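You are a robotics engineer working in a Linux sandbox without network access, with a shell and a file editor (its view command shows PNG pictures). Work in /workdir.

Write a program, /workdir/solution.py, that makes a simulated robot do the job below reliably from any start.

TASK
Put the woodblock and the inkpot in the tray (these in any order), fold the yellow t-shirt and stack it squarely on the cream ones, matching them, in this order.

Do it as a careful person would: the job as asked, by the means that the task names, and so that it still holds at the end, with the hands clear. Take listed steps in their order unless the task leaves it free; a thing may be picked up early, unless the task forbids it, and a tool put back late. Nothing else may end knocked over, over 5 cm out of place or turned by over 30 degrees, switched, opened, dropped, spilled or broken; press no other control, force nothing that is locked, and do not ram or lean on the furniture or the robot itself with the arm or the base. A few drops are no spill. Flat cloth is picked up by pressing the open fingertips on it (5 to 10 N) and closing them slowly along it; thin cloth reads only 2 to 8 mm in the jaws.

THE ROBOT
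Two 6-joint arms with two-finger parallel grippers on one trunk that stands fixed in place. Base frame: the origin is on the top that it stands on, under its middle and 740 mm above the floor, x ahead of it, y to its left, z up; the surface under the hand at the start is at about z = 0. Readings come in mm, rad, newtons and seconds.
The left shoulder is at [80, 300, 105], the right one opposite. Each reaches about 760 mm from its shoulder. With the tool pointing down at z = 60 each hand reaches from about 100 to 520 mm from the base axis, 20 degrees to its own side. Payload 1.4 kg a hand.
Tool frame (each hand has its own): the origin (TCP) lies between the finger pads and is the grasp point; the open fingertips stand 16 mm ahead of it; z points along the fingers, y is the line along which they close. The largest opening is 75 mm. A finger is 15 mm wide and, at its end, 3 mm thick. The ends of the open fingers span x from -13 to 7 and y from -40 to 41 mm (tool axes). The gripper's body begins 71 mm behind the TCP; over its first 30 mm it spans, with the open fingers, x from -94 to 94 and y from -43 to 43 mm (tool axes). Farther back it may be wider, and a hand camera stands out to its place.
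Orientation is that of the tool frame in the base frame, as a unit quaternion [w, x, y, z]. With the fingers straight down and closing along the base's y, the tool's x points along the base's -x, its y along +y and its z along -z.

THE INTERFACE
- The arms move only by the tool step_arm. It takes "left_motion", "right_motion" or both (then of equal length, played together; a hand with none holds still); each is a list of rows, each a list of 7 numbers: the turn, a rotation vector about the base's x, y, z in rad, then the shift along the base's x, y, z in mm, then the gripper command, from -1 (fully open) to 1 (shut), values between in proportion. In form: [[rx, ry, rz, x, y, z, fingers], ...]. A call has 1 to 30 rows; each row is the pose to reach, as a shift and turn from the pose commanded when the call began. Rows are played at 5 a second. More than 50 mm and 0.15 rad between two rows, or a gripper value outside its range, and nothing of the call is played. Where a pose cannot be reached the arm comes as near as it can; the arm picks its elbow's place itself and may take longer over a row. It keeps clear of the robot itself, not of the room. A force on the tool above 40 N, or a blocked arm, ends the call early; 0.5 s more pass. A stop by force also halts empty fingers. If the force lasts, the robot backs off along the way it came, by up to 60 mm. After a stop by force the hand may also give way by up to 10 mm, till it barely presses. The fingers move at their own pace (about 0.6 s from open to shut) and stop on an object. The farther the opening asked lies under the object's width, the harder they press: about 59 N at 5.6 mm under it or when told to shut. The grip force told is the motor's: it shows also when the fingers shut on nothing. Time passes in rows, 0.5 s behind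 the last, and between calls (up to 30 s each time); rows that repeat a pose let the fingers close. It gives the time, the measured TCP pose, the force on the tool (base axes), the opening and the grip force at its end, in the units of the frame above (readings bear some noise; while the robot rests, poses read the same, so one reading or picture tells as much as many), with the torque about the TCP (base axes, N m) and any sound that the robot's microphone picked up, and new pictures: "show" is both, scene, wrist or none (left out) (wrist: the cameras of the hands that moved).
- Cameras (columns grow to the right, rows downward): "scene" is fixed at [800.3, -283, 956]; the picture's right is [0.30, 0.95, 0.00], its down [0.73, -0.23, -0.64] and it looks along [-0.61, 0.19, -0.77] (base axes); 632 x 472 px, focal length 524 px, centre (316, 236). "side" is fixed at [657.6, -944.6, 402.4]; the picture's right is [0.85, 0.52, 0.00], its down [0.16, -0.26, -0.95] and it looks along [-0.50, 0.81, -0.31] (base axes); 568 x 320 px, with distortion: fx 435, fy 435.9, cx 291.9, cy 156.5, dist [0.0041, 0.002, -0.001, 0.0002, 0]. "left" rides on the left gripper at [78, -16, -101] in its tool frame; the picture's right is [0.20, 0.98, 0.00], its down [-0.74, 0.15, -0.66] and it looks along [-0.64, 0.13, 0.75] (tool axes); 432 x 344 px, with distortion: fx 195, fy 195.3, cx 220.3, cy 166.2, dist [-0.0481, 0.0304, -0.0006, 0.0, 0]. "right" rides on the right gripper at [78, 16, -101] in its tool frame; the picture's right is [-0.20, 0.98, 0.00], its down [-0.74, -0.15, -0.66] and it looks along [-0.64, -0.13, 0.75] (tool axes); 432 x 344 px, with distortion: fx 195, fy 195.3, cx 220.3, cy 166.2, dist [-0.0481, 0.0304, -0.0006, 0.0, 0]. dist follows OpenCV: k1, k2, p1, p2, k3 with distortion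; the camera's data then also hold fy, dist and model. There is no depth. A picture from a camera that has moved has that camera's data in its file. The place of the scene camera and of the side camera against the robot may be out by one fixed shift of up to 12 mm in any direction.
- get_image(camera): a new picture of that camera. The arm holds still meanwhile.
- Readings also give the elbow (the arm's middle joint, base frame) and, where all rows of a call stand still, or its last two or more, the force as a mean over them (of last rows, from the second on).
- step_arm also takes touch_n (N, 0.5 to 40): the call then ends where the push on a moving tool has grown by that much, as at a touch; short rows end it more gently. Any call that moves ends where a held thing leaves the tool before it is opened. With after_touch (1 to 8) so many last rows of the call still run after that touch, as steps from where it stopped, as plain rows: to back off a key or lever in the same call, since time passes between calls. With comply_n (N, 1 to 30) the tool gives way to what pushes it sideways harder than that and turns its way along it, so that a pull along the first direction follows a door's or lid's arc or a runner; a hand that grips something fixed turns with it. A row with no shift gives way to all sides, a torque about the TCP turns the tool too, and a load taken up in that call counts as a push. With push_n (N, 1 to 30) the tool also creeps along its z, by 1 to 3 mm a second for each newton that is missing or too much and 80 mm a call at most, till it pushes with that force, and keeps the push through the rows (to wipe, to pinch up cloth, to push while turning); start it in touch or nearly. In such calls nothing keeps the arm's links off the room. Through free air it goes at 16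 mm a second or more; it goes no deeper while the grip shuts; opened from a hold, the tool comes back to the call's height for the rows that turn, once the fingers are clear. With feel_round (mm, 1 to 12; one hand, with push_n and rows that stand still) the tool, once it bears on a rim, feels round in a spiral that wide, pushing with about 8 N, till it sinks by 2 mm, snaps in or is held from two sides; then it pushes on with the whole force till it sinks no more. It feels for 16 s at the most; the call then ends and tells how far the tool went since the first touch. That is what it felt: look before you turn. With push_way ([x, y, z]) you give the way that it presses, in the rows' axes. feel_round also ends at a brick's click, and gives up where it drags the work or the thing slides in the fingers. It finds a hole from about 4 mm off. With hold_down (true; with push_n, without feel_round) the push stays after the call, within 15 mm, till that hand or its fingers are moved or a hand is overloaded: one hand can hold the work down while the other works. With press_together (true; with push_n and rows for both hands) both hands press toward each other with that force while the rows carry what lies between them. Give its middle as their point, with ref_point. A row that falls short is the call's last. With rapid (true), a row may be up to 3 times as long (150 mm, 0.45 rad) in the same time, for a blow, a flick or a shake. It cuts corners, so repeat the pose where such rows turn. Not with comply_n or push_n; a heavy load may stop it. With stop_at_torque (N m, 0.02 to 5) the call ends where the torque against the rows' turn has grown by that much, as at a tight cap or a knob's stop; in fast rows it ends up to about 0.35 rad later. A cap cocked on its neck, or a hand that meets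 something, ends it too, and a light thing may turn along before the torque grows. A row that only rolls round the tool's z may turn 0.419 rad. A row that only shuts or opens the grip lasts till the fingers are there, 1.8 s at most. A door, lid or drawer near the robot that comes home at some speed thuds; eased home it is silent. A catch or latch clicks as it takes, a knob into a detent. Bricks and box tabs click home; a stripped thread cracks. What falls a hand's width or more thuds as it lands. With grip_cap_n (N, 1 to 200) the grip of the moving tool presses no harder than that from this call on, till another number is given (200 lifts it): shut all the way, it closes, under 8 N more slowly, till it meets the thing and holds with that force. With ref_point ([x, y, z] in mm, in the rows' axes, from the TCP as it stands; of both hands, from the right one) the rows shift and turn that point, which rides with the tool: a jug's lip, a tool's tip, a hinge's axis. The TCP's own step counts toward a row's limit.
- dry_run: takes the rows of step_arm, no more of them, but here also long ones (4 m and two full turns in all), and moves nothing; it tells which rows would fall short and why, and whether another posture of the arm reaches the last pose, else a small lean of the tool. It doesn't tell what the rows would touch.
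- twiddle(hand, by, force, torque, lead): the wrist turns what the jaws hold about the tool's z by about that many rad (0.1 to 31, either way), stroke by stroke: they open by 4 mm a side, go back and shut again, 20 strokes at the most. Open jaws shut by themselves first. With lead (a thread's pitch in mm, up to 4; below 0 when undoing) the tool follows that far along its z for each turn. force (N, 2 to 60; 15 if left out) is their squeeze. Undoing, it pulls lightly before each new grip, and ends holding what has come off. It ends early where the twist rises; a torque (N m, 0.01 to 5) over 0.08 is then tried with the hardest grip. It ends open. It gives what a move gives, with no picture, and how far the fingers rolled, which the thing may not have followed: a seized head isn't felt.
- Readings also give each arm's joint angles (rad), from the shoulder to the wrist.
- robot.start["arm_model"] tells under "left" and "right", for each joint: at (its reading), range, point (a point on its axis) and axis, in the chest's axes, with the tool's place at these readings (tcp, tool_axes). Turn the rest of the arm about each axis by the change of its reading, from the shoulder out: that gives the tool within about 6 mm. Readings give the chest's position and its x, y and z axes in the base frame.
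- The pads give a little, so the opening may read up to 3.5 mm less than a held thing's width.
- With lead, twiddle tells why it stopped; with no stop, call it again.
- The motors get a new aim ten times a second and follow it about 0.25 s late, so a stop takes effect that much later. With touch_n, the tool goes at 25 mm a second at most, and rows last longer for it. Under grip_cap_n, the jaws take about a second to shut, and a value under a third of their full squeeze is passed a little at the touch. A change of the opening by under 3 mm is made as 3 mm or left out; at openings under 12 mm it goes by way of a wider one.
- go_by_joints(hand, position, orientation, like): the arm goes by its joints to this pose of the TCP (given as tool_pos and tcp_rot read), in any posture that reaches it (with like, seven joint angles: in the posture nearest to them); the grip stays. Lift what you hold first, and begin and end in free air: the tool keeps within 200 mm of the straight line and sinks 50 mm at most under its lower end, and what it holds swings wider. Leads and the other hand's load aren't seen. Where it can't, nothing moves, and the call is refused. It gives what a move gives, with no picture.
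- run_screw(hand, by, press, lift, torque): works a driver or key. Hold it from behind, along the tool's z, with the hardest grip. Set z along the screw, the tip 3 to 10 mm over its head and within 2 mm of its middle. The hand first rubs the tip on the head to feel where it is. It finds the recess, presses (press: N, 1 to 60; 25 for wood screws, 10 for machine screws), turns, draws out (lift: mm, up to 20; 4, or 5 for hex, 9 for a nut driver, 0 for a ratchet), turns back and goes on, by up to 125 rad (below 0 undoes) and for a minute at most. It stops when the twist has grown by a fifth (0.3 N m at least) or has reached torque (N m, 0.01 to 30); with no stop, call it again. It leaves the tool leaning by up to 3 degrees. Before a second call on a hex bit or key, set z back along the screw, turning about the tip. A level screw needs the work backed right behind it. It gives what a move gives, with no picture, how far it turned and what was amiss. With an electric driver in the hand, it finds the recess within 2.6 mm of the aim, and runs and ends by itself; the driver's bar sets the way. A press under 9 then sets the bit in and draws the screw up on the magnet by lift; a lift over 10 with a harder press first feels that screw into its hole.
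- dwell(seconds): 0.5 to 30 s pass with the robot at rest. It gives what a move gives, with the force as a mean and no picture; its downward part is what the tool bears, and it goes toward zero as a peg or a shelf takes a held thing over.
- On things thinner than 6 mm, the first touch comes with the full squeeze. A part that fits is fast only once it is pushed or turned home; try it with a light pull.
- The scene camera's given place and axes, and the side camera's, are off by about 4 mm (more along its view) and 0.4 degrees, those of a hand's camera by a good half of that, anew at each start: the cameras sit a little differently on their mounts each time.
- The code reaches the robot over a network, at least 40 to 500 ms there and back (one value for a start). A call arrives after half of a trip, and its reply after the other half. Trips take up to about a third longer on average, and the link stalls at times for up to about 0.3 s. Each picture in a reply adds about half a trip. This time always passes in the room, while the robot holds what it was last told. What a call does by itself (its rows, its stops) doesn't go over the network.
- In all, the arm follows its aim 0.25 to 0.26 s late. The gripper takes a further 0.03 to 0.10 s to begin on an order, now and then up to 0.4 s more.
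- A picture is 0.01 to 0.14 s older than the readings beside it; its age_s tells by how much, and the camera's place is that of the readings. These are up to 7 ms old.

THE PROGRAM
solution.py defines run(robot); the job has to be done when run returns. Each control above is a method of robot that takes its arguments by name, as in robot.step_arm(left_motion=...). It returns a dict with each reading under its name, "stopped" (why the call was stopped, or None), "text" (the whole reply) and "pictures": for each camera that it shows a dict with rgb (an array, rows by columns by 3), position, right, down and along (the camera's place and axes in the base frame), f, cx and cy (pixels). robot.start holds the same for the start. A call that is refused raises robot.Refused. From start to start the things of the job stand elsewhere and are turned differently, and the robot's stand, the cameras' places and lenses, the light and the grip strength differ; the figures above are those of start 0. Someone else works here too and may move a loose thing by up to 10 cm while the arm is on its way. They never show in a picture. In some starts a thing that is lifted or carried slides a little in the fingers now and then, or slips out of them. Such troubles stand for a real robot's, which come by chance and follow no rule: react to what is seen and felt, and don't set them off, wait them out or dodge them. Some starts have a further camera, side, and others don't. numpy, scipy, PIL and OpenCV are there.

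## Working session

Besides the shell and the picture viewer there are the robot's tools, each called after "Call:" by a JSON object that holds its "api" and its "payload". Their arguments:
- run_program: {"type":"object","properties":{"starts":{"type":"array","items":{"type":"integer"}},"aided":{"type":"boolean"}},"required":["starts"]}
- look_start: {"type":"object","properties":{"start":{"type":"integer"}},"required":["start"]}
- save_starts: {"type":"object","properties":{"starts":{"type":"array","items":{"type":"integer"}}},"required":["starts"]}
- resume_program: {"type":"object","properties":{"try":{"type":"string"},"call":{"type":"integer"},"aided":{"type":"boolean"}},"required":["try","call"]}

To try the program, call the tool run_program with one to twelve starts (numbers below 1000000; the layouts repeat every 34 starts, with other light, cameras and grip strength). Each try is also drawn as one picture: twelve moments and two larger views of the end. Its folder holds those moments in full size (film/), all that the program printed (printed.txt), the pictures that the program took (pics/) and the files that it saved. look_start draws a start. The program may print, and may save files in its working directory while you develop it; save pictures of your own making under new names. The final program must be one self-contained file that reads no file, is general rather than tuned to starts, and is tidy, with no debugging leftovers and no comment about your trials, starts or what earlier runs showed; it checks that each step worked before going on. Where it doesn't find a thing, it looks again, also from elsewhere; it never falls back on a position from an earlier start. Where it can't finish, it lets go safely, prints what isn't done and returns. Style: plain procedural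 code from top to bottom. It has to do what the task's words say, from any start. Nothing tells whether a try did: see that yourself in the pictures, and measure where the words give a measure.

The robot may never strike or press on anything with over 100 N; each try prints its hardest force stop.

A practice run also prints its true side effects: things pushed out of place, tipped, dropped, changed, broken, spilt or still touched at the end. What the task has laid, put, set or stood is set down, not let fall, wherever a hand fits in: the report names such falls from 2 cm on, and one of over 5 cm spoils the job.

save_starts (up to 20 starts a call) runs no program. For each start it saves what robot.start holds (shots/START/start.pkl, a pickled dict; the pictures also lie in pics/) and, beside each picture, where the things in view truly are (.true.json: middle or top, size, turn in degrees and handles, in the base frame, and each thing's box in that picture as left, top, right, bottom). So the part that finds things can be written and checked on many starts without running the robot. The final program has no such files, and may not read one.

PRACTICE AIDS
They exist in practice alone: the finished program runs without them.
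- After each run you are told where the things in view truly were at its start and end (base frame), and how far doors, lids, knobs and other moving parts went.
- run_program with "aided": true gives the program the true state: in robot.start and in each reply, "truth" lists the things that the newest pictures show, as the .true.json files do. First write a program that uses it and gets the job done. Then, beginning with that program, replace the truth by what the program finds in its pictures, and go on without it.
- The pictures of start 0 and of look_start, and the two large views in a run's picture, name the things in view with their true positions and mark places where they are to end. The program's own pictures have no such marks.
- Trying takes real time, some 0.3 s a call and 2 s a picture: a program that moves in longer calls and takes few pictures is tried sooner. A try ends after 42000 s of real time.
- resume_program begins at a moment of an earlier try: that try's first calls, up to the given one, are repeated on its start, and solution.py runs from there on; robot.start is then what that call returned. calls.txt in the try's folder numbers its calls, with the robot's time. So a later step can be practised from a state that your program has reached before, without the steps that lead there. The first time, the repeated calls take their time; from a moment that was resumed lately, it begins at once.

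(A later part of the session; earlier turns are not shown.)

```bash
cd /workdir && cat src/b_eyes.py src/c_hands.py
```

```text
# ---------------------------------------------------------------- seeing

CELL = 2.0
CORNER = np.array([0.0, -840.0])
GRID = np.stack(np.meshgrid(np.arange(0, 680, CELL), np.arange(-840, 760, CELL), indexing="ij"), -1)
SQUARE = np.array([[-0.5, -0.5], [0.5, -0.5], [0.5, 0.5], [-0.5, 0.5]])
PILE_TOP, PILE_LENGTH, PILE_WIDTH, BOARD_WIDTH, TRAY_FLOOR = 48.0, 229.0, 189.0, 220.0, 10.0
PILE_OUTLINE = np.array([[-98, -55], [-86, -89], [103, -80], [108, 0], [103, 80], [-86, 89], [-98, 55]], float)
# Each rigid thing's outline in its own frame, and the heights of its foot and its top.
SHAPES = {"tray": (SQUARE * [85, 180], 6.0, 28.0),
          "pile": (PILE_OUTLINE, PILE_TOP, PILE_TOP),
          "pile's corner": (PILE_OUTLINE, 10.0, PILE_TOP),
          "inkpot": (21 * unit(np.arange(0, 360, 20)).T, 0.0, 40.0),
          "woodblock": (SQUARE * [48, 36], 0.0, 20.0)}
# The shirt's upper edge: how far it lies below the neck's points, at these distances from its middle.
EDGE_ACROSS, EDGE_BELOW = [0, 25, 40, 54, 67, 100, 140], [13, 12, 8, 0, 10, 29, 45]


def project(camera, points):
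    """Pixels of points, and their depths."""
    rays = np.asarray(points, float) - camera["position"]
    depth = rays @ camera["along"]
    x, y = (rays @ camera[axis] / np.maximum(depth, 1.0) for axis in ("right", "down"))
    x, y = np.clip(x, -3, 3), np.clip(y, -3, 3)
    if camera.get("dist") is not None:
        k1, k2, p1, p2, k3 = camera["dist"]
        r = np.minimum(x * x + y * y, 3.0)
        scale = 1 + r * (k1 + r * (k2 + r * k3))
        x, y = (x * scale + 2 * p1 * x * y + p2 * (r + 2 * x * x), y * scale + p1 * (r + 2 * y * y) + 2 * p2 * x * y)
    pixels = np.stack([camera["f"] * x + camera["cx"], camera.get("fy", camera["f"]) * y + camera["cy"]], -1)
    return pixels, depth


def at_height(points, z):
    points = np.asarray(points, float)
    return np.concatenate([points, np.broadcast_to(z, points.shape[:-1])[..., None]], -1)


def from_above(camera, image, z, grid=GRID):
    """An image of the camera's, drawn onto a level grid at height z; 0 where the camera does not look."""
    pixels, depth = project(camera, at_height(grid, z))
    pixels = np.where(depth[..., None] > 1, pixels, -9).astype(np.float32)
    return cv2.remap(image.astype(np.float32), pixels[..., 0], pixels[..., 1], cv2.INTER_LINEAR)


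def read_map(image, points):
    """The values of a map at points on the table."""
    cells = ((np.asarray(points) - CORNER) / CELL).astype(np.float32)
    flat = cells.reshape(-1, 2)
    flat = np.pad(flat, ((0, -len(flat) % 256), (0, 0))).reshape(-1, 256, 2)
    values = cv2.remap(image.astype(np.float32), flat[..., 1], flat[..., 0], cv2.INTER_LINEAR)
    return values.ravel()[:cells.size // 2].reshape(cells.shape[:-1])


def shadow_of(camera, balls, margin):
    """The pixels that these balls of an arm cover."""
    mask = np.zeros(camera["rgb"].shape[:2], np.uint8)
    pixels, depths = project(camera, balls)
    for pixel, depth, radius in zip(pixels, depths, RADII):
        if depth > radius:
            cv2.circle(mask, tuple(pixel.astype(int)), int(camera["f"] * (radius + margin) / depth), 1, -1)
    return mask > 0


def own_fingers(camera, hand):
    """The pixels of a hand's camera that show the hand itself."""
    mask = np.zeros(camera["rgb"].shape[:2], np.uint8)
    half = now[hand + "_grip_width"] / 2
    parts = [[(x, side * (half + y), z) for x, y, z in
              ((6, -1, 1), (6, 5, 1), (-13, -1, 1), (-13, 5, 1), (-80, -1, -80), (-80, 27, -80),
               (-2, -1, -80), (-2, 27, -75), (-2, 25, -62))] for side in (-1, 1)]
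    parts.append([(x, y, z) for x in (-4, -90) for y in (-58, 58) for z in (-84, -150)])
    for part in parts:
        pixels = project(camera, tip_of(hand) + np.array(part) @ tool_axes(hand).T)[0]
        cv2.fillConvexPoly(mask, cv2.convexHull(pixels.astype(np.int32)), 1)
    return cv2.dilate(mask, np.ones((7, 7), np.uint8)) > 0


def hues(camera):
    """A picture's colours as logarithms: red over green, green over blue, and green."""
    red, green, blue = np.moveaxis(np.log(cv2.GaussianBlur(camera["rgb"].astype(np.float32), (0, 0), 0.7) + 4), 2, 0)
    return np.stack([red - green, green - blue, green], -1)


def table_hues(camera):
    """The colour of the bare table in this camera, against which all other colours are judged."""
    samples = from_above(camera, hues(camera), 0.0, GRID[50:235:3, 210:720:3]).reshape(-1, 3)
    return np.median(samples[(abs(samples[:, :2] - [-0.03, 0.12]).max(1) < 0.2) & (samples[:, 2] > 4.3)], 0)


def look(name):
    """The newest picture of a camera, with its colours and the pixels that the arms leave free."""
    pictures = now.get("pictures") or {}
    camera = dict(pictures[name] if name in pictures else now["robot"].get_image(camera=name)["pictures"][name])
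    camera["position"] = camera["position"] + now["scene shift"] * (name == "scene")
    camera["warm"], camera["golden"], camera["bright"] = np.moveaxis(hues(camera) - now["table"][name], 2, 0)
    covered = [own_fingers(camera, hand) if hand == name else shadow_of(camera, balls_of(hand), 12) for hand in HANDS]
    camera["free"] = ~(covered[0] | covered[1])
    return camera


def likeness(camera, name):
    """+1 where a picture has this thing's colour, -1 where it has another, 0 where something is in the way."""
    warm, golden, bright = camera["warm"], camera["golden"], camera["bright"]
    margins = {"tray": (-golden - 0.24, -warm - 0.05),
               "pile": ((bright - 0.25) / 2, 0.11 - golden),
               "pile's corner": (2 * (warm - 0.02), 0.16 - golden, golden + 0.16),
               "inkpot": (golden / 2 - warm - 0.12, golden + 0.06, -warm - 0.06),
               "woodblock": ((warm + golden - 0.18) / 2, warm + 0.08, golden - warm + 0.09),
               "shirt": (golden - 0.37, golden - 1.3 * warm - 0.14)}[name]
    score = np.clip(np.min(margins, 0) / 0.06, -1, 1)
    cover = {"tray": "inkpot", "pile": "shirt"}.get(name)
    clear = camera["free"] & (likeness(camera, cover) <= 0) if cover else camera["free"]
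    return np.where(clear, score, np.maximum(score, 0) * (name != "pile"))


def fit_shape(camera, score, name, guess, lift):
    """The frame near guess in which a thing's silhouette best covers its colour, and the goodness of that fit."""
    outline, foot, top = SHAPES[name]
    size = np.linalg.norm(outline, axis=1).max()
    cell = size / 70
    steps = np.arange(-130, 131) * cell
    seen = from_above(camera, score, top + lift, guess[:2] + np.stack(np.meshgrid(steps, steps, indexing="ij"), -1))
    eye = np.asarray(camera["position"])
    shrink = (eye[2] - top - lift) / (eye[2] - foot - lift)

    def masks(frame):
        corners = np.array([placed(frame, *corner) for corner in outline])
        for points in (corners, np.vstack([corners, eye[:2] + shrink * (corners - eye[:2])])):
            cells = np.round(16 * ((points - guess[:2])[:, ::-1] / cell + 130)).astype(np.int32)
            yield cv2.fillConvexPoly(np.zeros(seen.shape, np.uint8), cv2.convexHull(cells), 1, shift=4)

    on_top, on_sides = np.minimum(seen, 0) * 0.7, np.maximum(seen, 0.3 * seen)

    def cover(frame):
        return sum(cv2.mean(values, mask)[0] * cv2.countNonZero(mask)
                   for values, mask in zip((on_top, on_sides), masks(frame)))

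    turns = {"woodblock": range(0, 180, 30), "tray": (-20, 0, 20), "pile": (-20, 0, 20)}.get(name, [0])
    frames = [np.add(guess, [0, 0, turn]) for turn in turns]
    moves = np.vstack([np.zeros(3), np.eye(3), -np.eye(3)]) * [1, 1, 70 / size * (name not in ("inkpot", "pile's corner"))]
    for step in np.repeat([8, 4, 2, 1], 5) * cell:
        frames = [max(frame + step * moves, key=cover) for frame in frames]
        frames = sorted(frames, key=cover)[-1 if step < 5 * cell else 0:]
    face, whole = masks(frames[-1])
    ring = cv2.dilate(whole, np.ones((41, 41))) - cv2.dilate(whole, np.ones((11, 11)))
    return frames[-1], cv2.mean(np.maximum(seen, 0), face)[0] - 2 * cv2.mean(np.maximum(seen, 0), ring)[0]


def find(name, camera, near=(330, 200), within=560, lift=0.0, misses=()):
    """The frame of a rigid thing that this picture shows near a place, or None; misses were tried in vain."""
    outline, _, top = SHAPES[name]
    score = likeness(camera, name)
    seen = np.maximum(from_above(camera, score, top + lift), 0)
    width = np.ptp(outline, axis=0).mean() / CELL
    response = cv2.blur(seen, (int(width),) * 2) - cv2.blur(seen, (int(2.5 * width),) * 2)
    response[np.linalg.norm(GRID - near[:2], axis=-1) > within] = 0
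    fits = [(None, 0.35 if name == "tray" else 0.55)]
    for _ in range(3):
        peak = np.unravel_index(response.argmax(), response.shape)
        if response[peak] > 0.2:
            frame, goodness = fit_shape(camera, score, name, np.append(GRID[peak], 0), lift)
            fits.append((frame, goodness - 0.2 * sum(np.linalg.norm(frame[:2] - miss[:2]) < 40 for miss in misses)))
        response[np.linalg.norm(GRID - GRID[peak], axis=-1) < 1.2 * width * CELL] = 0
    now.setdefault("fits", []).append((name, [round(fit[1], 2) for fit in fits[1:]]))
    return max(fits, key=lambda fit: fit[1])[0]


def pile_beside(hand, pile):
    """The pile's frame as told by its corner next to a hand's fingertips, where the hand's tilt matters least."""
    camera = look(hand)
    circle = project(camera, at_height(tip_of(hand)[:2] + 70 * unit(np.arange(0, 360, 10)).T, PILE_TOP))[0]
    near = cv2.fillConvexPoly(np.zeros(camera["free"].shape, np.uint8), circle.astype(np.int32), 1) * camera["free"]
    return fit_shape(camera, likeness(camera, "pile's corner") * near, "pile's corner", pile, 0)[0]


def shirt_map(camera, z):
    """The yellow shirt from above: +1 on it (its print too), -1 beside it, 0 where that is not seen."""
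    steep = np.linalg.norm(GRID - camera["position"][:2], axis=-1) < 2.2 * (camera["position"][2] - z)
    seen = from_above(camera, likeness(camera, "shirt"), z) * steep
    yellow = cv2.morphologyEx((seen > 0.1).astype(np.uint8), cv2.MORPH_OPEN, np.ones((3, 3)))
    # The shirt is the largest yellow patch, with those that only a finger or an arm parts from it.
    covered = from_above(camera, ~camera["free"], z) * cv2.dilate(yellow, np.ones((31, 31))) > 0
    labels = cv2.connectedComponents(cv2.dilate(yellow | covered, np.ones((3, 3))))[1] * yellow
    patch = yellow * (labels == np.bincount(labels.ravel(), yellow.ravel()).argmax()) * (yellow.sum() > 150)
    cv2.drawContours(patch, cv2.findContours(patch, cv2.RETR_EXTERNAL, cv2.CHAIN_APPROX_NONE)[0], -1, 1, -1)
    core, near = cv2.erode(patch, np.ones((3, 3))) > 0, cv2.dilate(patch, np.ones((5, 5))) > 0
    return np.where(core, 1, np.where(near, seen, -abs(seen))).astype(np.float32)


def distance_to_edge(shirt):
    """Signed distance to the shirt's edge, positive outside."""
    inside = (shirt > 0).astype(np.uint8)
    outward, inward = (np.minimum(cv2.distanceTransform(mask, cv2.DIST_L2, 5), 99) for mask in (1 - inside, inside))
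    return CELL * (outward - inward + inside - 0.5)


def find_collar(shirt, guess, doubt, span, buried):
    """The misfit and the frame of the shirt's upper edge (between the neck's points, down the body) near a guess.

    span is the stretch of that edge to look at; buried is the misfit of a piece that has more cloth beyond it.
    """
    across = np.linspace(*span, 45)
    line = np.stack([np.interp(abs(across), EDGE_ACROSS, EDGE_BELOW), across], -1)
    weights = np.interp(abs(across), [70, 132], [1, 0.5])
    # The back of the neck may lie lower than it does on a flat shirt.
    leeway = np.interp(abs(across), [20, 50], [0.3, 1])
    distance = distance_to_edge(shirt)

    def misfit(frames):
        along = unit(frames[:, 2]).T[:, None]
        points = frames[:, None, :2] + line[:, :1] * along + line[:, 1:] * along[..., ::-1] * [-1, 1]
        beyond, outside = read_map(shirt, points - 9 * along), read_map(distance, points)
        errors = np.where(abs(beyond) < 0.05, 3, np.minimum(np.maximum(-outside, outside * leeway), 9))
        return np.where(beyond > 0.5, buried, errors) @ weights / weights.sum()

    steps = np.stack(np.meshgrid(*[np.linspace(-1, 1, 25)] * 3), -1).reshape(-1, 3)
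    frames = guess + steps * doubt
    for spread in (0.12, 0.02):
        costs = misfit(frames) + 0.6 * (((frames - guess) / doubt) ** 2).sum(1)
        frames = frames[costs.argmin()] + steps[::7] * spread * doubt
    return misfit(frames).min(), frames[misfit(frames).argmin()]


def edge_along(shirt, start, heading, length):
    """How far from start, going along heading, the shirt is first seen; nan where its edge is hidden."""
    steps = np.arange(0.0, length)
    values = read_map(shirt, start + steps[:, None] * unit(heading))
    first = np.argmax(values > 0.1)
    return steps[first] - 0.5 if first > 4 and values[first - 4] < -0.3 else np.nan


def end_of(shirt, heading, radius, near=None):
    """The middle of the cloth within radius of the shirt's farthest point along heading, or None."""
    points = GRID[shirt > 0]
    if near is not None:
        points = points[np.linalg.norm(points - near[:2], axis=1) < 70]
    if len(points) < 100:
        return None
    tip = points[np.argsort(points @ unit(heading))[-6:]].mean(0)
    return points[np.linalg.norm(points - tip, axis=1) < radius].mean(0)


def inside_edge(shirt, point, inward, inset, doubt):
    """The point so far inside the shirt's edge, on the line through a point near it; that point if no edge is seen."""
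    depth = edge_along(shirt, point - (inset + doubt + 5) * unit(inward), inward, 2 * doubt + 5)
    return point if np.isnan(depth) else point + (depth - doubt - 5) * unit(inward)


# ---------------------------------------------------------------- moves of the hands

TRAVEL, HOVER = 140.0, 36.0


def here(hand):
    return np.array([*tip_of(hand), attitude_of(hand)[0]])


def holds(hand):
    return now["opening"][hand] == 0 and now[hand + "_grip_width"] > 0.5


def swing(hand, goal, yaw, opening):
    """Waypoints up to the height of travel and round the arm's base to goal."""
    start = here(hand)
    start[2] = max(start[2], TRAVEL)
    polar = [(np.linalg.norm(point[:2] - BASE[hand][:2]), radial(hand, point), point[2], roll - radial(hand, point))
             for point, roll in ((start, start[3]), (np.asarray(goal), yaw))]
    return [start] + [(*(BASE[hand][:2] + r * unit(heading)), z, heading + roll, opening)
                      for r, heading, z, roll in np.linspace(*polar, 4)[1:]]


def hidden(balls, points):
    """Which of the points an arm hides from the scene camera."""
    rays = points - now["scene"]["position"]
    rays /= np.linalg.norm(rays, axis=1, keepdims=True)
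    centres = balls - now["scene"]["position"]
    return ((centres ** 2).sum(1) - (rays @ centres.T) ** 2 < (RADII + 15) ** 2).any(1)


def parking(hand, points):
    """Waypoints to the nearest place where an arm hides least of these points."""
    options = []
    for heading in range(-105, 61, 15) if hand == "right" else range(-30, 61, 15):
        for reach in (220, 380) if heading <= 30 else (220,):
            tip = np.array([*(BASE[hand][:2] + reach * unit(heading)), 170])
            strain, balls = arm_shape(hand, tip, attitude(heading, 10, 0))
            cost = hidden(balls, points).mean() + np.linalg.norm(tip - tip_of(hand)) / 8000
            options.append((cost + strain / 10 + (abs(tip[1]) < 140), heading, *tip))
    _, heading, *tip = min(options)
    return swing(hand, tip, heading, now["opening"][hand])


def clear_view(frame, length, width, z):
    """The scene camera's picture of a rectangle, taken with the arms out of the way; of two if one will not do."""
    points = at_height([placed(frame, a * length, b * width) for a in np.linspace(-0.5, 0.5, 9)
                        for b in np.linspace(-0.5, 0.5, 9)], z)
    views = []
    while len(views) < 2 and len(points) > 4:
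        move({hand: parking(hand, points) for hand in HANDS}, 600, show="scene")
        views.append(look("scene"))
        points = points[hidden(balls_of("left"), points) | hidden(balls_of("right"), points)]
    first, last = views[0], views[-1]
    return first | {key: np.where(first["free"], first[key], last[key]) for key in ("warm", "golden", "bright", "free")}


def let_go(hands, opening=30):
    """Opens the fingers and draws them back and up; a tilted hand rises so that its lower finger does not dig in."""
    rows = {}
    for hand in hands:
        tip, axes, width = tip_of(hand), tool_axes(hand), now[hand + "_grip_width"]
        lift = (opening - width) / 2 * abs(axes[2, 1])
        rows[hand] = [(tip - back * axes[:, 2] + [0, 0, rise + lift], axes, width + share * (opening - width))
                      for back, rise, share in ((0, 0, 0.6), (0, 0, 1), (12, 3, 1), (25, 20, 1))]
    play(rows, show="wrist")


def giving_way(ways):
    """The ways, and one for the other hand: if it holds cloth, it stays and may tilt; else it steps aside if near."""
    for hand, outward in zip(HANDS, (1, -1)):
        if hand not in ways and holds(hand):
            return ways | {hand: [tip_of(hand)]}
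        if hand not in ways:
            edge = max(outward * point[1] for point in ways[OTHER[hand]]) + 260
            if outward * tip_of(hand)[1] < edge:
                return ways | {hand: swing(hand, (290, outward * max(edge + 30, 300), 170), 0, now["opening"][hand])}
    return ways


def hover(points, yaws, z, opening, wish=0):
    """Brings open hands just over their points, each with the easiest of its yaws; returns their leans."""
    _, yaws, leans = best_grips({hand: grip_options(hand, (*points[hand], z), yaws[hand], wish) for hand in points})
    ways = {hand: swing(hand, (*point, 110 + z / 2), yaws[hand], opening) + [(*point, z + HOVER)]
            for hand, point in points.items()}
    move(giving_way(ways), 500, leans, wait=1, show="wrist")
    return leans


def pinch(points, z, leans, opening, widths, force, nudges):
    """Presses the open fingertips on the cloth and shuts them.

    A hand that holds less or more than widths tries again, shifted by the first or the second of its nudges.
    """
    for tries_left in (2, 1, 0):
        aims = {}
        for hand, point in points.items():
            # A leaning hand slides forward as it presses.
            aim = point - leans[hand] / 4 * unit(here(hand)[3])
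            aims[hand] = [(*aim, max(tip_of(hand)[2], z + 25), here(hand)[3], opening), (*aim, z + 7)]
        move(giving_way(aims), 100, {hand: leans[hand] for hand in points}, show="wrist")
        play({hand: [(tip_of(hand), tool_axes(hand), share * opening) for share in (1, 1, 1, 0.6, 0.25, 0)]
              for hand in points}, push_n=force, push_way=[0, 0, -1], show="wrist")
        if now["stopped"]:
            play({hand: [(tip_of(hand), tool_axes(hand), 0)] for hand in points})
        held = {hand: now[hand + "_grip_width"] for hand in points}
        now.setdefault("notes", []).append(("held", held))
        points = {hand: point + nudges[hand][int(held[hand] > widths[1])] for hand, point in points.items()
                  if held[hand] < 1.1 or tries_left and not widths[0] <= held[hand] <= widths[1]}
        if not points:
            return
        let_go(points, opening)
        force = 10
    raise Trouble("the fingers do not get hold of the shirt")


def carry(ways, speed, **options):
    """Moves hands that hold the shirt, and makes sure that they still do."""
    move(ways, speed, **options)
    if not all(holds(hand) or now["opening"][hand] > 0 for hand in ways):
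        raise Trouble("the shirt has slipped out of the fingers")


def together(frame, places, yaws, path):
    """Waypoints for hands at their places in a frame, as that is taken through (along, across, height)."""
    return {hand: [(*placed(frame, along + a, across + b), z, yaws[hand]) for a, b, z in path]
            for hand, (along, across) in places.items()}
```

```bash
cd /workdir && cat src/d_things.py src/e_shirt.py src/f_run.py; cat dev/spy.py dev/var.py; head -c 600 dev/piles.py
```

```text
# ---------------------------------------------------------------- the things that go in the tray

GRIP_HEIGHT = {"inkpot": 15.0, "woodblock": 5.0}
LIFT = {"inkpot": 54.0, "woodblock": 49.0}
SLOT = {"inkpot": -40.0, "woodblock": 40.0}


def locate(name, frame, length, width, misses=()):
    """Finds a thing in or near a rectangle: with the scene camera, else with the left hand's from several places."""
    found = find(name, clear_view(frame, length, width, 20), misses=misses)
    for y in frame[1] + np.array([0, -150, 150]):
        if found is None:
            spot = (330, np.clip(y, -50, 600), 230)
            move({"left": swing("left", spot, radial("left", spot), 75)}, 500, wait=1, show="wrist")
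            found = find(name, look("left"), tip_of("left"), 330, misses=misses)
    if found is None:
        raise Trouble(f"the {name} is nowhere to be seen")
    return found


def grip_for(name, frame):
    """The easiest yaw and lean for the left hand to take a thing with; a block rather by its narrow way."""
    if name == "inkpot":
        yaws = yaws_for("left", frame, radial("left", frame) + 90, 40)
    else:
        yaws = yaws_for("left", frame, frame[2] + 90, 0) + [(yaw, 0.6) for yaw, _ in yaws_for("left", frame, frame[2], 0)]
    return grip_options("left", (*frame[:2], GRIP_HEIGHT[name]), yaws)[0][1:3]


def pick_up(name, frame):
    """Closes in on a thing under the left hand's camera and grips it. Tells whether it holds it."""
    yaw, lean = grip_for(name, frame)
    way, height = swing("left", (*frame[:2], TRAVEL), yaw, 75), 62.0
    aside = {"right": swing("right", (280, -330, 170), 0, 75)} if tip_of("right")[1] > -280 else {}
    for _ in range(6):
        move(aside | {"left": way + [(*frame[:2], height, yaw)]}, 500, {"left": lean}, wait=1, show="wrist")
        aside = {}
        seen = find(name, look("left"), tip_of("left"), 130)
        if seen is None:
            return False
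        askew = 0 if name == "inkpot" else wrap(2 * (seen[2] - frame[2])) / 2
        steady = np.linalg.norm(seen[:2] - frame[:2]) < (35 if height > 30 else 10) and abs(askew) < 12
        if steady and height < 30:
            play({"left": [(tip_of("left"), tool_axes("left"), 0)] * 2}, grip_cap_n=40)
            return 28 < now["left_grip_width"] < 54
        frame = seen
        if steady:
            yaw += askew
            way, height = [(*frame[:2], 55, yaw)], GRIP_HEIGHT[name]
        else:
            yaw, lean = grip_for(name, frame)
            way, height = [(*tip_of("left")[:2], 75), (*frame[:2], 75, yaw)], 62.0
    return False


def set_down(name, tray, pile):
    """Carries what the left hand holds low over the table into the tray. Returns the tray as that hand sees it."""
    start, held_lean = tip_of("left"), attitude_of("left")[1]
    corner = placed(tray, 15, max(140, in_frame(tray, placed(pile, -PILE_LENGTH / 2, PILE_WIDTH / 2))[1] + 56))
    low = start[2] + 25
    way = [(*start[:2], low - 12), (*start[:2], low), (*(corner + 0.25 * (start[:2] - corner)), low)]
    for _ in range(3):
        slot = placed(tray, 0, SLOT[name])
        options = grip_options("left", (*slot, start[2] + 30), yaws_for("left", slot, tray[2] + 90, 10))
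        _, yaw, lean, _ = min(options, key=lambda option: option[0] + ((option[2] - held_lean) / 25) ** 2)
        high = start[2] + LIFT[name] + 24 * abs(np.sin(np.radians(lean - held_lean)))
        way += [(*corner, high, yaw)] if way else []
        move({"left": way + [(*slot, high, yaw)]}, 160, {"left": lean}, wait=1, show="wrist")
        if now["left_grip_width"] < 20:
            return None
        seen = find("tray", look("left"), tip_of("left"), 160)
        if seen is None:
            break
        steady, tray, way = np.linalg.norm(seen[:2] - tray[:2]) < 35, seen, []
        if steady:
            slot = placed(tray, 0, SLOT[name])
            move({"left": [(*slot, high), (*slot, high - LIFT[name] + TRAY_FLOOR)]}, 80, {"left": lean}, wait=1, show="wrist")
            let_go(["left"], now["left_grip_width"] + 13)
            return tray
    move({"left": [(*corner, high), (*start[:2], low), start]}, 160, {"left": held_lean}, wait=1)
    return None


def stow(name, tray, pile):
    """Puts a thing in the tray. Returns the tray's frame as the left hand sees it."""
    misses = []
    beside = np.array([*placed(pile, 0, 230), pile[2]])
    frame = find(name, now["overview"])
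    for _ in range(6):
        if frame is None:
            frame = locate(name, beside, 340, 260, misses)
        seen = set_down(name, tray, pile) if pick_up(name, frame) else None
        if seen is None and now["opening"]["left"] > 0:
            misses.append(frame)
        if seen is None:
            let_go(["left"], 75)
            tray = locate("tray", tray, 140, 240)
        elif find(name, look("left"), placed(seen, 0, SLOT[name]), 35, TRAY_FLOOR) is not None:
            return seen
        frame = None
    raise Trouble(f"the {name} could not be put in the tray")


# ---------------------------------------------------------------- the shirt

# From the shirt's middle: where its shoulders are held (and how far inside its edge), and the lines of the side folds.
SHOULDERS, INSET, FOLD_LINE = {"left": 111.0, "right": -128.0}, 5.0, 95.0
# The halved shirt: its length, how far from its ends the hands take it, and how far to the pile's right it lies.
LENGTH, FROM_END, SHIFT = 228.0, {"left": 27.0, "right": 79.0}, 42.0
SPEED, JAWS = 200, 60.0
END, FAR, TOUCH, TWIST = 63, 114, 32, 16
P = dict(late=45, aside=35, along=0, leg=80, way=55)


def see_shirt(frame, length, width, z):
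    """A map of the shirt, which is expected within this rectangle."""
    now["overview"] = clear_view(frame, length, width, z)
    shirt = shirt_map(now["overview"], z)
    if not (shirt > 0).any():
        raise Trouble("the shirt is nowhere to be seen")
    return shirt


def find_cuff(pile):
    """The end of the sleeve that lies toward the left arm."""
    heap = GRID[shirt_map(now["overview"], 20) > 0]
    middle = heap.mean(0) if len(heap) > 1000 else (260, pile[1] - 560)
    return end_of(see_shirt((*middle, 0), 300, 340, 3), 108, 32)


def drag_out(pile):
    """Drags the heap by its sleeve toward the left arm, which draws the collar and the shoulders out."""
    cuff = find_cuff(pile)
    yaw = min(40, radial("right", cuff) + 105) - 25
    leans = hover({"right": cuff}, {"right": [(yaw, 0)]}, 0, 34)
    closer = end_of(shirt_map(look("right"), 3), 108, 32, cuff)
    cuff = (cuff if closer is None else closer) + P["along"] * unit(205)
    pinch({"right": cuff}, 0, leans, 34, (1.5, 9), 8, {"right": [-8 * unit(108)] * 2})
    # A heap near the robot is drawn outward too, so that the right hand finds room at its shoulder.
    outward = max(270 - cuff[0], 0)
    y = max(min(placed(pile, -63, -195)[1], max(cuff[1] + 270, -100)), cuff[1] + 200, -120)
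    goal = np.array([320 + 0.45 * outward, y])
    first = cuff + 60 * unit(95 if cuff[0] > 230 or cuff[1] > -300 else 50)
    second = (335 + 0.7 * outward, max(first[1] + 30, goal[1] - 110))
    # The sleeve stays taut as it comes down, so that its cuff does not fall on the shoulder.
    end = goal + P["leg"] * unit(P["way"])
    low = 16 + PILE_TOP * (in_frame(pile, end)[1] > -125)
    spots = [(*first, 190), (*second, 145), (*goal, 128), (*(0.35 * goal + 0.65 * end), low + 40), (*end, low)]
    # On its way the hand turns as far as its wrist allows, which takes the twist out of the sleeve.
    way = [(*cuff, 190, yaw)] + [(*spot, min(radial("right", spot) + 108, yaw + 170)) for spot in spots]
    leans = best_grips({"right": grip_options("right", spots[-1], [(way[-1][3], 0)])})[2]
    carry({"right": way, "left": [here("left"), here("left"), (290, max(y + 320, 220), 170, 0)]}, 250, leans=leans)
    let_go(["right"], 40)
    now["collar"] = np.array([*(goal - [120, 140]), -14]), 0.0


def shoulder_point(collar, across):
    """A point just inside the shirt's upper edge, so far from its middle, and the heading from the edge inward."""
    inward = collar[2] - np.sign(across) * 25
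    return placed(collar, np.interp(abs(across), EDGE_ACROSS, EDGE_BELOW), across) + INSET * unit(inward), inward


def aim_at_shoulder(hand, collar, across, z):
    """Where to pinch a shoulder, as the hand that hovers over it sees it."""
    shirt = shirt_map(look(hand), z + 4 + z / 6) * (np.linalg.norm(GRID - tip_of(hand)[:2], axis=-1) < 125)
    misfit, closer = find_collar(shirt, collar, np.array([17, 17, 5]), (-125, 125), 4.5)
    now.setdefault("notes", []).append(("collar2", misfit, in_frame(collar, closer)))
    return inside_edge(shirt, *shoulder_point(closer, across), INSET, 20)


def take_shoulders(target):
    """Pinches both shoulders, with yaws that also serve for laying the shirt down at target."""
    place, z = now["collar"]
    shirt = see_shirt((*placed(place, 70, 0), place[2]), 240, 460, z + 4)
    misfit, collar = find_collar(shirt, place, np.array([60, 60, 35] if z == 0 else [30, 30, 12]), (-128, 128), 12)
    now.setdefault("notes", []).append(("collar1", misfit, collar, place))
    if misfit > 6:
        raise Trouble("the collar is not to be seen")
    now["collar"] = collar, z
    points, yaws, nudges = {}, {}, {}
    for hand, across in SHOULDERS.items():
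        points[hand], inward = shoulder_point(collar, across)
        end = (*placed(target, *in_frame(collar, points[hand])), PILE_TOP)
        yaws[hand] = [(yaw, cost + grip_options(hand, end, [(yaw + target[2] - collar[2], 0)])[0][0])
                      for yaw, cost in yaws_for(hand, points[hand], inward, 25)]
        nudges[hand] = (7 * unit(inward), 8 * unit(heading_of(collar[:2] - points[hand])) - 4 * unit(inward))
    leans = hover(points, yaws, z, 60)
    points = {hand: aim_at_shoulder(hand, collar, across, z) for hand, across in SHOULDERS.items()}
    pinch(points, z, leans, 28, (1.1, 3.6), 8, nudges)


def halve(target):
    """Hangs the shirt from its shoulders and lays it down, its collar at target and its lower half under its chest."""
    line = tip_of("left") - tip_of("right")
    places = {hand: shoulder_point((0, 0, 0), across)[0] for hand, across in SHOULDERS.items()}
    between = places["left"] - places["right"]
    taut = (np.linalg.norm(line[:2]) - np.linalg.norm(between)) / 2 + 2
    ways = {}
    for hand, outward, late in (("left", 1, 0), ("right", -1, P["late"])):
        below, across = places[hand] + [0, outward * taut]
        yaw = here(hand)[3] + target[2] + heading_of(between) - heading_of(line)
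        # The hem hangs narrower than it is and touches down late beside the pile; both are made up for by a slant.
        first = max(10 - late, reach(target - [0, 0, 90], hand, -across - P["aside"], 225))
        path = [(first, P["aside"], 495 - below), (first, P["aside"], 440 - below)]
        path += [(max(along - slant * late, first + 45), aside * P["aside"], height - below) for along, height, slant, aside in
                 ((70, 420, 1, 1), (170, 370, 1, 0.7), (258, 307, 1, 0.2), (266, 228, 0.3, 0), (256, 217, 0.3, 0))]
        path += [(below + 18, 0, 28), (below, 0, 8)]
        path = [(*placed(target, along, across + aside), PILE_TOP + height, yaw) for along, aside, height in path]
        ways[hand] = [tip_of(hand) + [0, 0, 90], (370, tip_of(hand)[1], 440), (340, path[0][1], path[0][2])] + path
    leans = best_grips({hand: grip_options(hand, ways[hand][-2][:3], [(ways[hand][-2][3], 0)]) for hand in HANDS})[2]
    carry({hand: ways[hand][:4] for hand in HANDS}, 300, wait=3, show="scene")
    carry({hand: ways[hand][4:-3] for hand in HANDS}, SPEED, wait=1, show="scene")
    carry({hand: ways[hand][-3:-1] for hand in HANDS}, SPEED, leans=leans)
    carry({hand: ways[hand][-1:] for hand in HANDS}, 100, leans=leans, show="scene")
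    heading = heading_of(tip_of("left") - tip_of("right")) - heading_of(between)
    collar = np.mean([placed((*tip_of(hand)[:2], heading), *-places[hand]) for hand in HANDS], 0)
    now["collar"] = np.array([*collar, heading]), PILE_TOP
    let_go(HANDS, 34)


def take_side():
    """Pinches the halved shirt through all its layers on the line of its left fold. Returns the frame of its middle."""
    collar, z = now["collar"]
    shirt = see_shirt((*placed(collar, LENGTH / 2, 0), collar[2]), 280, 360, z + 10)
    lengths = [300 - edge_along(shirt, placed(collar, 300, across), collar[2] + 180, 160) for across in (0, 60, 90)]
    length = np.nanmedian(lengths + [LENGTH])
    now.setdefault("notes", []).append(("lengths", [300 - edge_along(shirt, placed(collar, 300, across), collar[2] + 180, 160) for across in (-90, -45, 0, 45, 90)], collar))
    ends = []
    for hand, end, inward, inset, least, wish in (("left", length, -1, 27, 3.0, 0), ("right", 0, 1, 52, 3.8, 18)):
        point = placed(collar, end + inward * FROM_END[hand], FOLD_LINE + now["aside"][hand])
        leans = hover({hand: point}, {hand: yaws_for(hand, point, collar[2] + 90, 15)}, z, JAWS, wish)
        closer = inside_edge(shirt_map(look(hand), z + 10), point, collar[2] + 90 - 90 * inward, inset, 22)
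        now.setdefault("notes", []).append(("aim", hand, in_frame(collar, point), in_frame(collar, closer)))
        point += 0.8 * (closer - point)
        pinch({hand: point}, z, leans, JAWS, (least, JAWS), 10, {hand: [12 * inward * unit(collar[2])] * 2})
        ends.append(in_frame(collar, point)[0] - inward * FROM_END[hand])
    return np.array([*placed(collar, np.mean(ends), 0), collar[2]])


def fold_sides(middle, pile):
    """Hangs the halved shirt from the line of its left fold and lays it on the pile, both sides under its middle."""
    yaws = {hand: here(hand)[3] + pile[2] - middle[2] for hand in HANDS}
    held = {hand: in_frame(middle, tip_of(hand)) for hand in HANDS}
    ways = together(middle, held, yaws, [(0, -20, PILE_TOP + 100), (0, -50, PILE_TOP + 300)])
    for hand, taut, late in (("left", 5, TWIST), ("right", -5, 0)):
        # The end without the sleeve touches down later, so its hand stays behind the other.
        for across, height in ((TOUCH + 20 + late, 372), (TOUCH + late, 295), (late / 2 - FAR, 162),
                               (late / 2 + 5 - FAR, 154), (END - 10, 28), (END, 12)):
            spot = placed(pile, held[hand][0] + taut, across + now["aside"][hand])
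            ways[hand].append((*spot, PILE_TOP + height, yaws[hand]))
    # The right hand ends upright; the left one makes room.
    cost, _, leans = best_grips({"right": grip_options("right", ways["right"][-1][:3], [(yaws["right"], 0)])})
    leans = leans if cost < 1.5 else {}
    carry({hand: ways[hand][:3] for hand in HANDS}, 250, wait=5, show="scene")
    carry({hand: ways[hand][3:5] for hand in HANDS}, SPEED, wait=1, show="scene")
    carry({hand: ways[hand][5:7] for hand in HANDS}, SPEED, leans=leans)
    carry({hand: ways[hand][7:] for hand in HANDS}, 100, leans=leans)
    now["collar"] = np.array([*placed(pile, -LENGTH / 2, 0), pile[2]]), PILE_TOP
    let_go(HANDS, 24)


def reach(frame, hand, along, radius):
    """How far to the left of a frame's axis, so far along it, a hand is at this radius from its arm's base."""
    base = in_frame(frame, BASE[hand])
    return base[1] + np.sqrt(max(radius ** 2 - (along - base[0]) ** 2, 0))


def pat(pile):
    """Presses the loops of the folds flat, all round the stack."""
    spots = [placed(pile, *spot) for spot in ((-50, 68), (20, 68), (84, 68), (84, 0), (84, -68), (20, -68), (-50, -68))]
    for hand in HANDS:
        mine = [spot for spot in spots if (hand == "left") == (np.linalg.norm(spot - BASE["left"][:2]) < 530)]
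        if mine:
            hover({hand: mine[0]}, {hand: [(radial(hand, mine[0]), 0)]}, PILE_TOP + 30, 30)
            move({hand: [(*spot, PILE_TOP + height, radial(hand, spot)) for spot in mine for height in (66, 8, 8, 8, 66, 66)]}, 350)


def flaws(pile):
    """What the scene camera shows to be wrong with the folded shirt's outline, in words; empty if it is neat."""
    shirt = np.minimum(see_shirt(pile, 330, 300, PILE_TOP + 6), shirt_map(now["overview"], PILE_TOP + 20))
    points = in_frame(pile, GRID[shirt > 0])
    if len(points) < 2000:
        return ["it is not on the pile"]
    low, high = np.percentile(points, [0.1, 99.9], axis=0)
    size = np.array([PILE_LENGTH, PILE_WIDTH])
    fill = len(points) * CELL ** 2 / np.prod(high - low)
    now.setdefault("notes", []).append(("outline", low, high, fill * 100))
    checks = {"its size is not that of the pile": abs(high - low - size).max() > 28,
              "its edges are not those of the pile": max(abs(low + size / 2).max(), abs(high - size / 2).max()) > 27,
              "it is not square": fill < 0.78}
    return [words for words, wrong in checks.items() if wrong]


def put_down(pile):
    """Lowers whatever the hands still hold onto what lies below, and lets go."""
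    hands = [hand for hand in HANDS if now["opening"][hand] == 0]
    if hands:
        on_board = any(abs(in_frame(pile, tip_of(hand))[1]) < 130 for hand in hands)
        move({hand: [(*tip_of(hand)[:2], min(tip_of(hand)[2], 15 + PILE_TOP * on_board))] for hand in hands}, 150)
        let_go(hands, 60)


def sight_pile(pile):
    """Each hand looks at the pile's corner where it will lay the shirt. Returns how far the scene camera is out."""
    errors = {}
    for hand, along in (("left", 80), ("right", -60)):
        point = placed(pile, along, END)
        yaws = yaws_for(hand, point, pile[2] + 90, 15)
        if grip_options(hand, (*point, PILE_TOP + 18), yaws)[0][0] < 2:
            hover({hand: point}, {hand: yaws}, PILE_TOP - 18, 75)
            error = in_frame(pile, pile_beside(hand, pile))
            now.setdefault("notes", []).append(("sight", hand, error, pile))
            errors |= {hand: error} if np.linalg.norm(error) < 42 else {}
    mean = 0.9 * np.mean(list(errors.values()) or [[0, 0]], 0)
    now["aside"] = {hand: 0.9 * errors[hand][1] - mean[1] if hand in errors else 0.0 for hand in HANDS}
    now["scene shift"] = np.append(placed(pile, *mean) - pile[:2], 0)
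    return now["scene shift"]


# ---------------------------------------------------------------- the job

def survey(y):
    """Looks over the board, which is expected at y. Returns the frames of the tray and the pile."""
    now["overview"] = clear_view((330, y + 60, 0), 380, 420, 30)
    tray = find("tray", now["overview"])
    tray = locate("tray", (200, y, 0), 200, 300) if tray is None else tray
    pile = find("pile", now["overview"], placed(tray, 190, 0), 150)
    return tray, locate("pile", (*placed(tray, 190, 0), 0), 300, 300) if pile is None else pile


def push_board(tray, goal):
    """Pushes the board by its side toward where the tray on it stands at goal, as far as one hand reaches."""
    way = np.sign(in_frame(tray, goal)[1])
    start, touch, end = (placed(frame, 122, way * (more - BOARD_WIDTH / 2))
                         for frame, more in ((tray, -50), (tray, 0), (goal, 12)))
    options = []
    # The fingers touch the board with their flat side or, leaning farther from the pile, with their sloping one.
    for hand, (turn, lean), share in product(HANDS, ((-90, -20), (-90, -10), (90, 30)), (1, 0.8, 0.6, 0.4)):
        yaw, stop = goal[2] + way * turn, touch + share * (end - touch)
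        strain = sum(arm_shape(hand, tip, attitude(yaw, lean, 0))[0] for tip in at_height([start, stop], HOVER))
        options.append((strain + 3 * (1 - share) + lean / 100, hand, yaw, lean, *stop))
    _, hand, yaw, lean, *stop = min(options)
    yaw = radial(hand, start) + wrap(yaw - radial(hand, start))
    move(giving_way({hand: swing(hand, (*start, 110), yaw, 75) + [(*start, HOVER)]}), 500, {hand: lean})
    move({hand: [(*start, 7)]}, 100, {hand: lean})
    corners = [tip_of(hand)[:2], touch, stop, stop - 28 * way * unit(goal[2] + 90)]
    tips = np.vstack([np.linspace(a, b, int(np.linalg.norm(b - a) / 15) + 2) for a, b in zip(corners, corners[1:])])
    rows = [(tip, tool_axes(hand), 75) for tip in at_height(tips, tip_of(hand)[2])]
    play({hand: rows}, push_n=4, push_way=[0, 0, -1], show="both")
    let_go([hand], 75)
    now.setdefault("notes", []).append(("push", hand, lean, min(options)[0], end - touch))
    return locate("tray", (*(tray[:2] + stop - touch), goal[2]), 140, 260)


def slide_board(goal):
    """Slides the board till the tray on it stands at goal."""
    for _ in range(5):
        if abs(in_frame(now["tray"], goal)[1]) < 20:
            return
        now["tray"] = push_board(now["tray"], goal)
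        now.setdefault("notes", []).append(("slid", in_frame(now["tray"], goal), now["tray"][2] - goal[2]))
    raise Trouble("the board does not slide to its place")


def bring_near(frames, room):
    """Slides the board, by room at most, till the right hand reaches across the pile, the first of the frames on it.

    Returns these frames as they lie then.
    """
    lack = -reach(np.append(placed(frames[0], -42, END), -10), "right", 0, 485)
    if min(lack, room) < 30:
        return frames
    before = now["tray"] = locate("tray", now["tray"], 140, 240)
    slide_board(before + [*(min(lack, room) * unit(-100)), 0])
    return [np.append(placed(now["tray"], *in_frame(before, frame)), frame[2] + now["tray"][2] - before[2])
            for frame in frames]


def stack_shirt(tray, pile):
    """Folds the shirt in half and then on both sides, on the pile; a far board is moved over for that, and back."""
    now["tray"] = tray
    room = -in_frame(tray, find_cuff(pile))[1] - BOARD_WIDTH / 2 - 195
    try:
        pile = survey(bring_near([pile], room)[0][1])[1]
        pile += sight_pile(pile)
        now["tray"] = now["tray"] + now["scene shift"]
        target = np.append(placed(pile, -LENGTH / 2 - 10, -SHIFT), pile[2])
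        now.setdefault("notes", []).append(("target", target, PILE_TOP, 1))
        drag_out(pile)
        take_shoulders(target)
        halve(target)
        pile, collar = bring_near([pile, now["collar"][0]], np.inf)
        now["collar"] = collar, PILE_TOP
        fold_sides(take_side(), pile)
        pat(pile)
        wrong = flaws(pile)
    finally:
        put_down(pile)
        slide_board(tray + now["scene shift"])
    if wrong:
        raise Trouble(f"the shirt is not neat: {', '.join(wrong)}")


def run(robot):
    now.update(robot.start, robot=robot, scene=robot.start["pictures"]["scene"], opening=dict.fromkeys(HANDS, 75.0))
    now["table"] = {name: table_hues(robot.start["pictures"][name]) for name in ("scene", *HANDS)}
    now["scene shift"] = np.zeros(3)
    left_to_do = ["put the inkpot in the tray", "put the woodblock in the tray", "fold and stack the shirt"]
    try:
        glimpse = find("tray", look("scene"))
        tray, pile = survey(60 if glimpse is None else glimpse[1])
        for name in SLOT:
            tray = stow(name, tray, pile)
            left_to_do.pop(0)
        play({"left": [(tip_of("left") + [0, 0, 10], tool_axes("left"), 60)]}, grip_cap_n=200)
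        stack_shirt(*survey(tray[1]))
        left_to_do.pop(0)
    except (Trouble, robot.Refused) as trouble:
        print(f"Stopped: {trouble}. Not done: {'; '.join(left_to_do)}.")


# ---------------------------------------------------------------- practice logger
import pickle,time,os,sys
LOG=[];TRUTH={};TAG=['start'];VAR={}
class Spy:
    def __init__(s,robot): s.r=robot;s.Refused=robot.Refused;s.start=s.keep(robot.start,None)
    def keep(s,r,args):
        for x in r.get('truth') or []:
            n=x['name']
            if n=='tray' and 'top' in x: n='traytop'
            if n.startswith('folded'): n='cream%d'%(x['centre'][2]>30)
            TRUTH[n]=x
        q={k:v for k,v in r.items() if k!='pictures'};q['cams']={c:{k:v for k,v in p.items() if k!='rgb'} for c,p in (r.get('pictures') or {}).items()}
        if LOG: LOG[-1]['notes']=now.pop('notes',[])+now.pop('fits',[])
        LOG.append(dict(tag=TAG[0],args=args,r=q,wall=time.time(),strain=now.pop('strain',None),opening=dict(now.get('opening',{})),state={k:now[k] for k in('scene shift',) if k in now}))
        with open('log.pkl','wb') as f: pickle.dump(LOG,f)
        if r.get('stopped') or 'out of reach' in r.get('text',''): print('STOP',TAG[0],r.get('stopped'),[l[:120] for l in r['text'].split('\n') if 'out of reach' in l])
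        r={k:v for k,v in r.items() if k!='truth'};r.setdefault('pictures',{});return r
    def name(s):
        f=sys._getframe(2);ns=[]
        while f and f.f_code.co_name!='run': ns.append(f.f_code.co_name);f=f.f_back
        ns=[n for n in ns[::-1] if n not in('move','play','fold_shirt','stack_shirt','main','side_look')];TAG[0]='.'.join(ns[:1]+ns[1:][-1:])
    def step_arm(s,**k):
        s.name();r=s.keep(s.r.step_arm(**k),k)
        if k.get('show')=='scene' and not any(now['opening'].values()) and 'side' in s.start['pictures'] and VAR.get('side',1): s.keep(s.r.get_image(camera='side'),{})
        return r
    def get_image(s,**k): s.name();return s.keep(s.r.get_image(**k),k)
def note(*a): now.setdefault('notes',[]).append(a)
def say(*a): note(*a);print(*[np.round(x,1) if isinstance(x,(float,np.ndarray,np.floating)) else x for x in a])
def side_look():
    if 'side' in now['robot'].start['pictures']: now['robot'].get_image(camera='side')
main=run
def run(robot):
    spy=Spy(robot)
    try:
        if 'before' in globals(): before(spy)
        main(spy)
        if 'after' in globals(): after()
    except Exception as e:
        import traceback;print('TROUBLE',repr(e)[:200],[t.lineno for t in traceback.extract_tb(e.__traceback__)])
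    LOG[-1]['notes']=now.pop('notes',[])+now.pop('fits',[])
    with open('log.pkl','wb') as f: pickle.dump(LOG,f)
ORDER=[1,8,10,29,19,23,0,4,12,13,7,31]
def before(spy):
    k=VAR['k']=layout();n=ORDER.index(k) if k in ORDER else 0;P.update(aside=(25,45)[n%2],swing=(0,45)[n//2%2]);note('variant',[P['aside'],P['swing']])
_pat=pat;_flaws=flaws
def pat(pile):
    now['robot'].get_image(camera='scene');side_look();report('laid');_pat(pile)
def flaws(pile):
    w=_flaws(pile);side_look();report('end');views(pile)
    return w
PILES=[(359,42),(431,231),(401,40),(430,-12),(412,34),(415,97),(362,-27),(394,28),(453,308),(339,78),(421,364),(409,147),(366,27),(382,62),(368,34),(388,93),(370,-19),(353,-2),(373,79),(410,190),(364,-21),(342,5),(389,-15),(433,110),(404,100),(398,7),(387,58),(371,-3),(378,4),(463,376),(370,-3),(356,91),(407,36),(402,20)]
def truepile(): b=TRUTH['cream1'];return np.array([*b['centre'][:2],b['yaw']%180-90])
def layout(): c=TRUTH['cream1']['centre'] if 'cream1' in TRUTH else (0,0);return int(np.argmin([np.hypot(*np.subtract(p,c[:2])) for p in PILES]))
def report(t):
    y=TRUTH['yellow t-shirt']
```

```bash
cd /workdir && C=4 W=430 python3 dev/t18.py 16 hover:left:-1 0 6 13 7 3 9 2 22 12 16 18 14; cat dev/t18.py
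```

```text
"""zoomed raw crops: t18.py run tag:cam:k[:x0:y0:w:h],... ids"""
import sys;sys.path.insert(0,'/workdir/dev')
from ctx import *
import os
run=int(sys.argv[1]);specs=[s.split(':') for s in sys.argv[2].split(',')];ims=[];labs=[]
for i in map(int,sys.argv[3:]):
    L=util.log(run,i)
    for tag,cam,k,*box in specs:
        idx=[n for n,e in enumerate(L) if e['tag']==tag and cam in e['r']['cams']]
        try:
            n=idx[int(k)];p=pic(run,i,L,n,cam);im=p['rgb'][...,::-1].copy()
            if len(box)==4: x,y,w,h=map(int,box);im=im[y:y+h,x:x+w]
            if len(box)==1:
                y=[util.yel(e) for e in L[:n+1] if util.yel(e)][-1];im=util.crop(p,y['centre'],int(box[0]),480)
            if len(box)==2:
                y=[util.yel(e) for e in L[:n+1] if util.yel(e)][-1];im=util.crop(p,y['centre'],int(box[0]),480);h=int(240*int(box[1])/int(box[0]));im=im[240-h:240+h]
            im=np.clip(255*(im/255.)**.8,0,255).astype(np.uint8);ims.append(im);labs.append('%d %d %s %s'%(i,n,tag[-14:],cam))
        except IndexError:
            if not os.environ.get('SKIP'): ims.append(np.zeros((100,432,3),np.uint8));labs.append('')
mont(ims,'/workdir/pics/m.png',int(os.environ.get('C',len(specs))),int(os.environ.get('W',432)),labs)
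```

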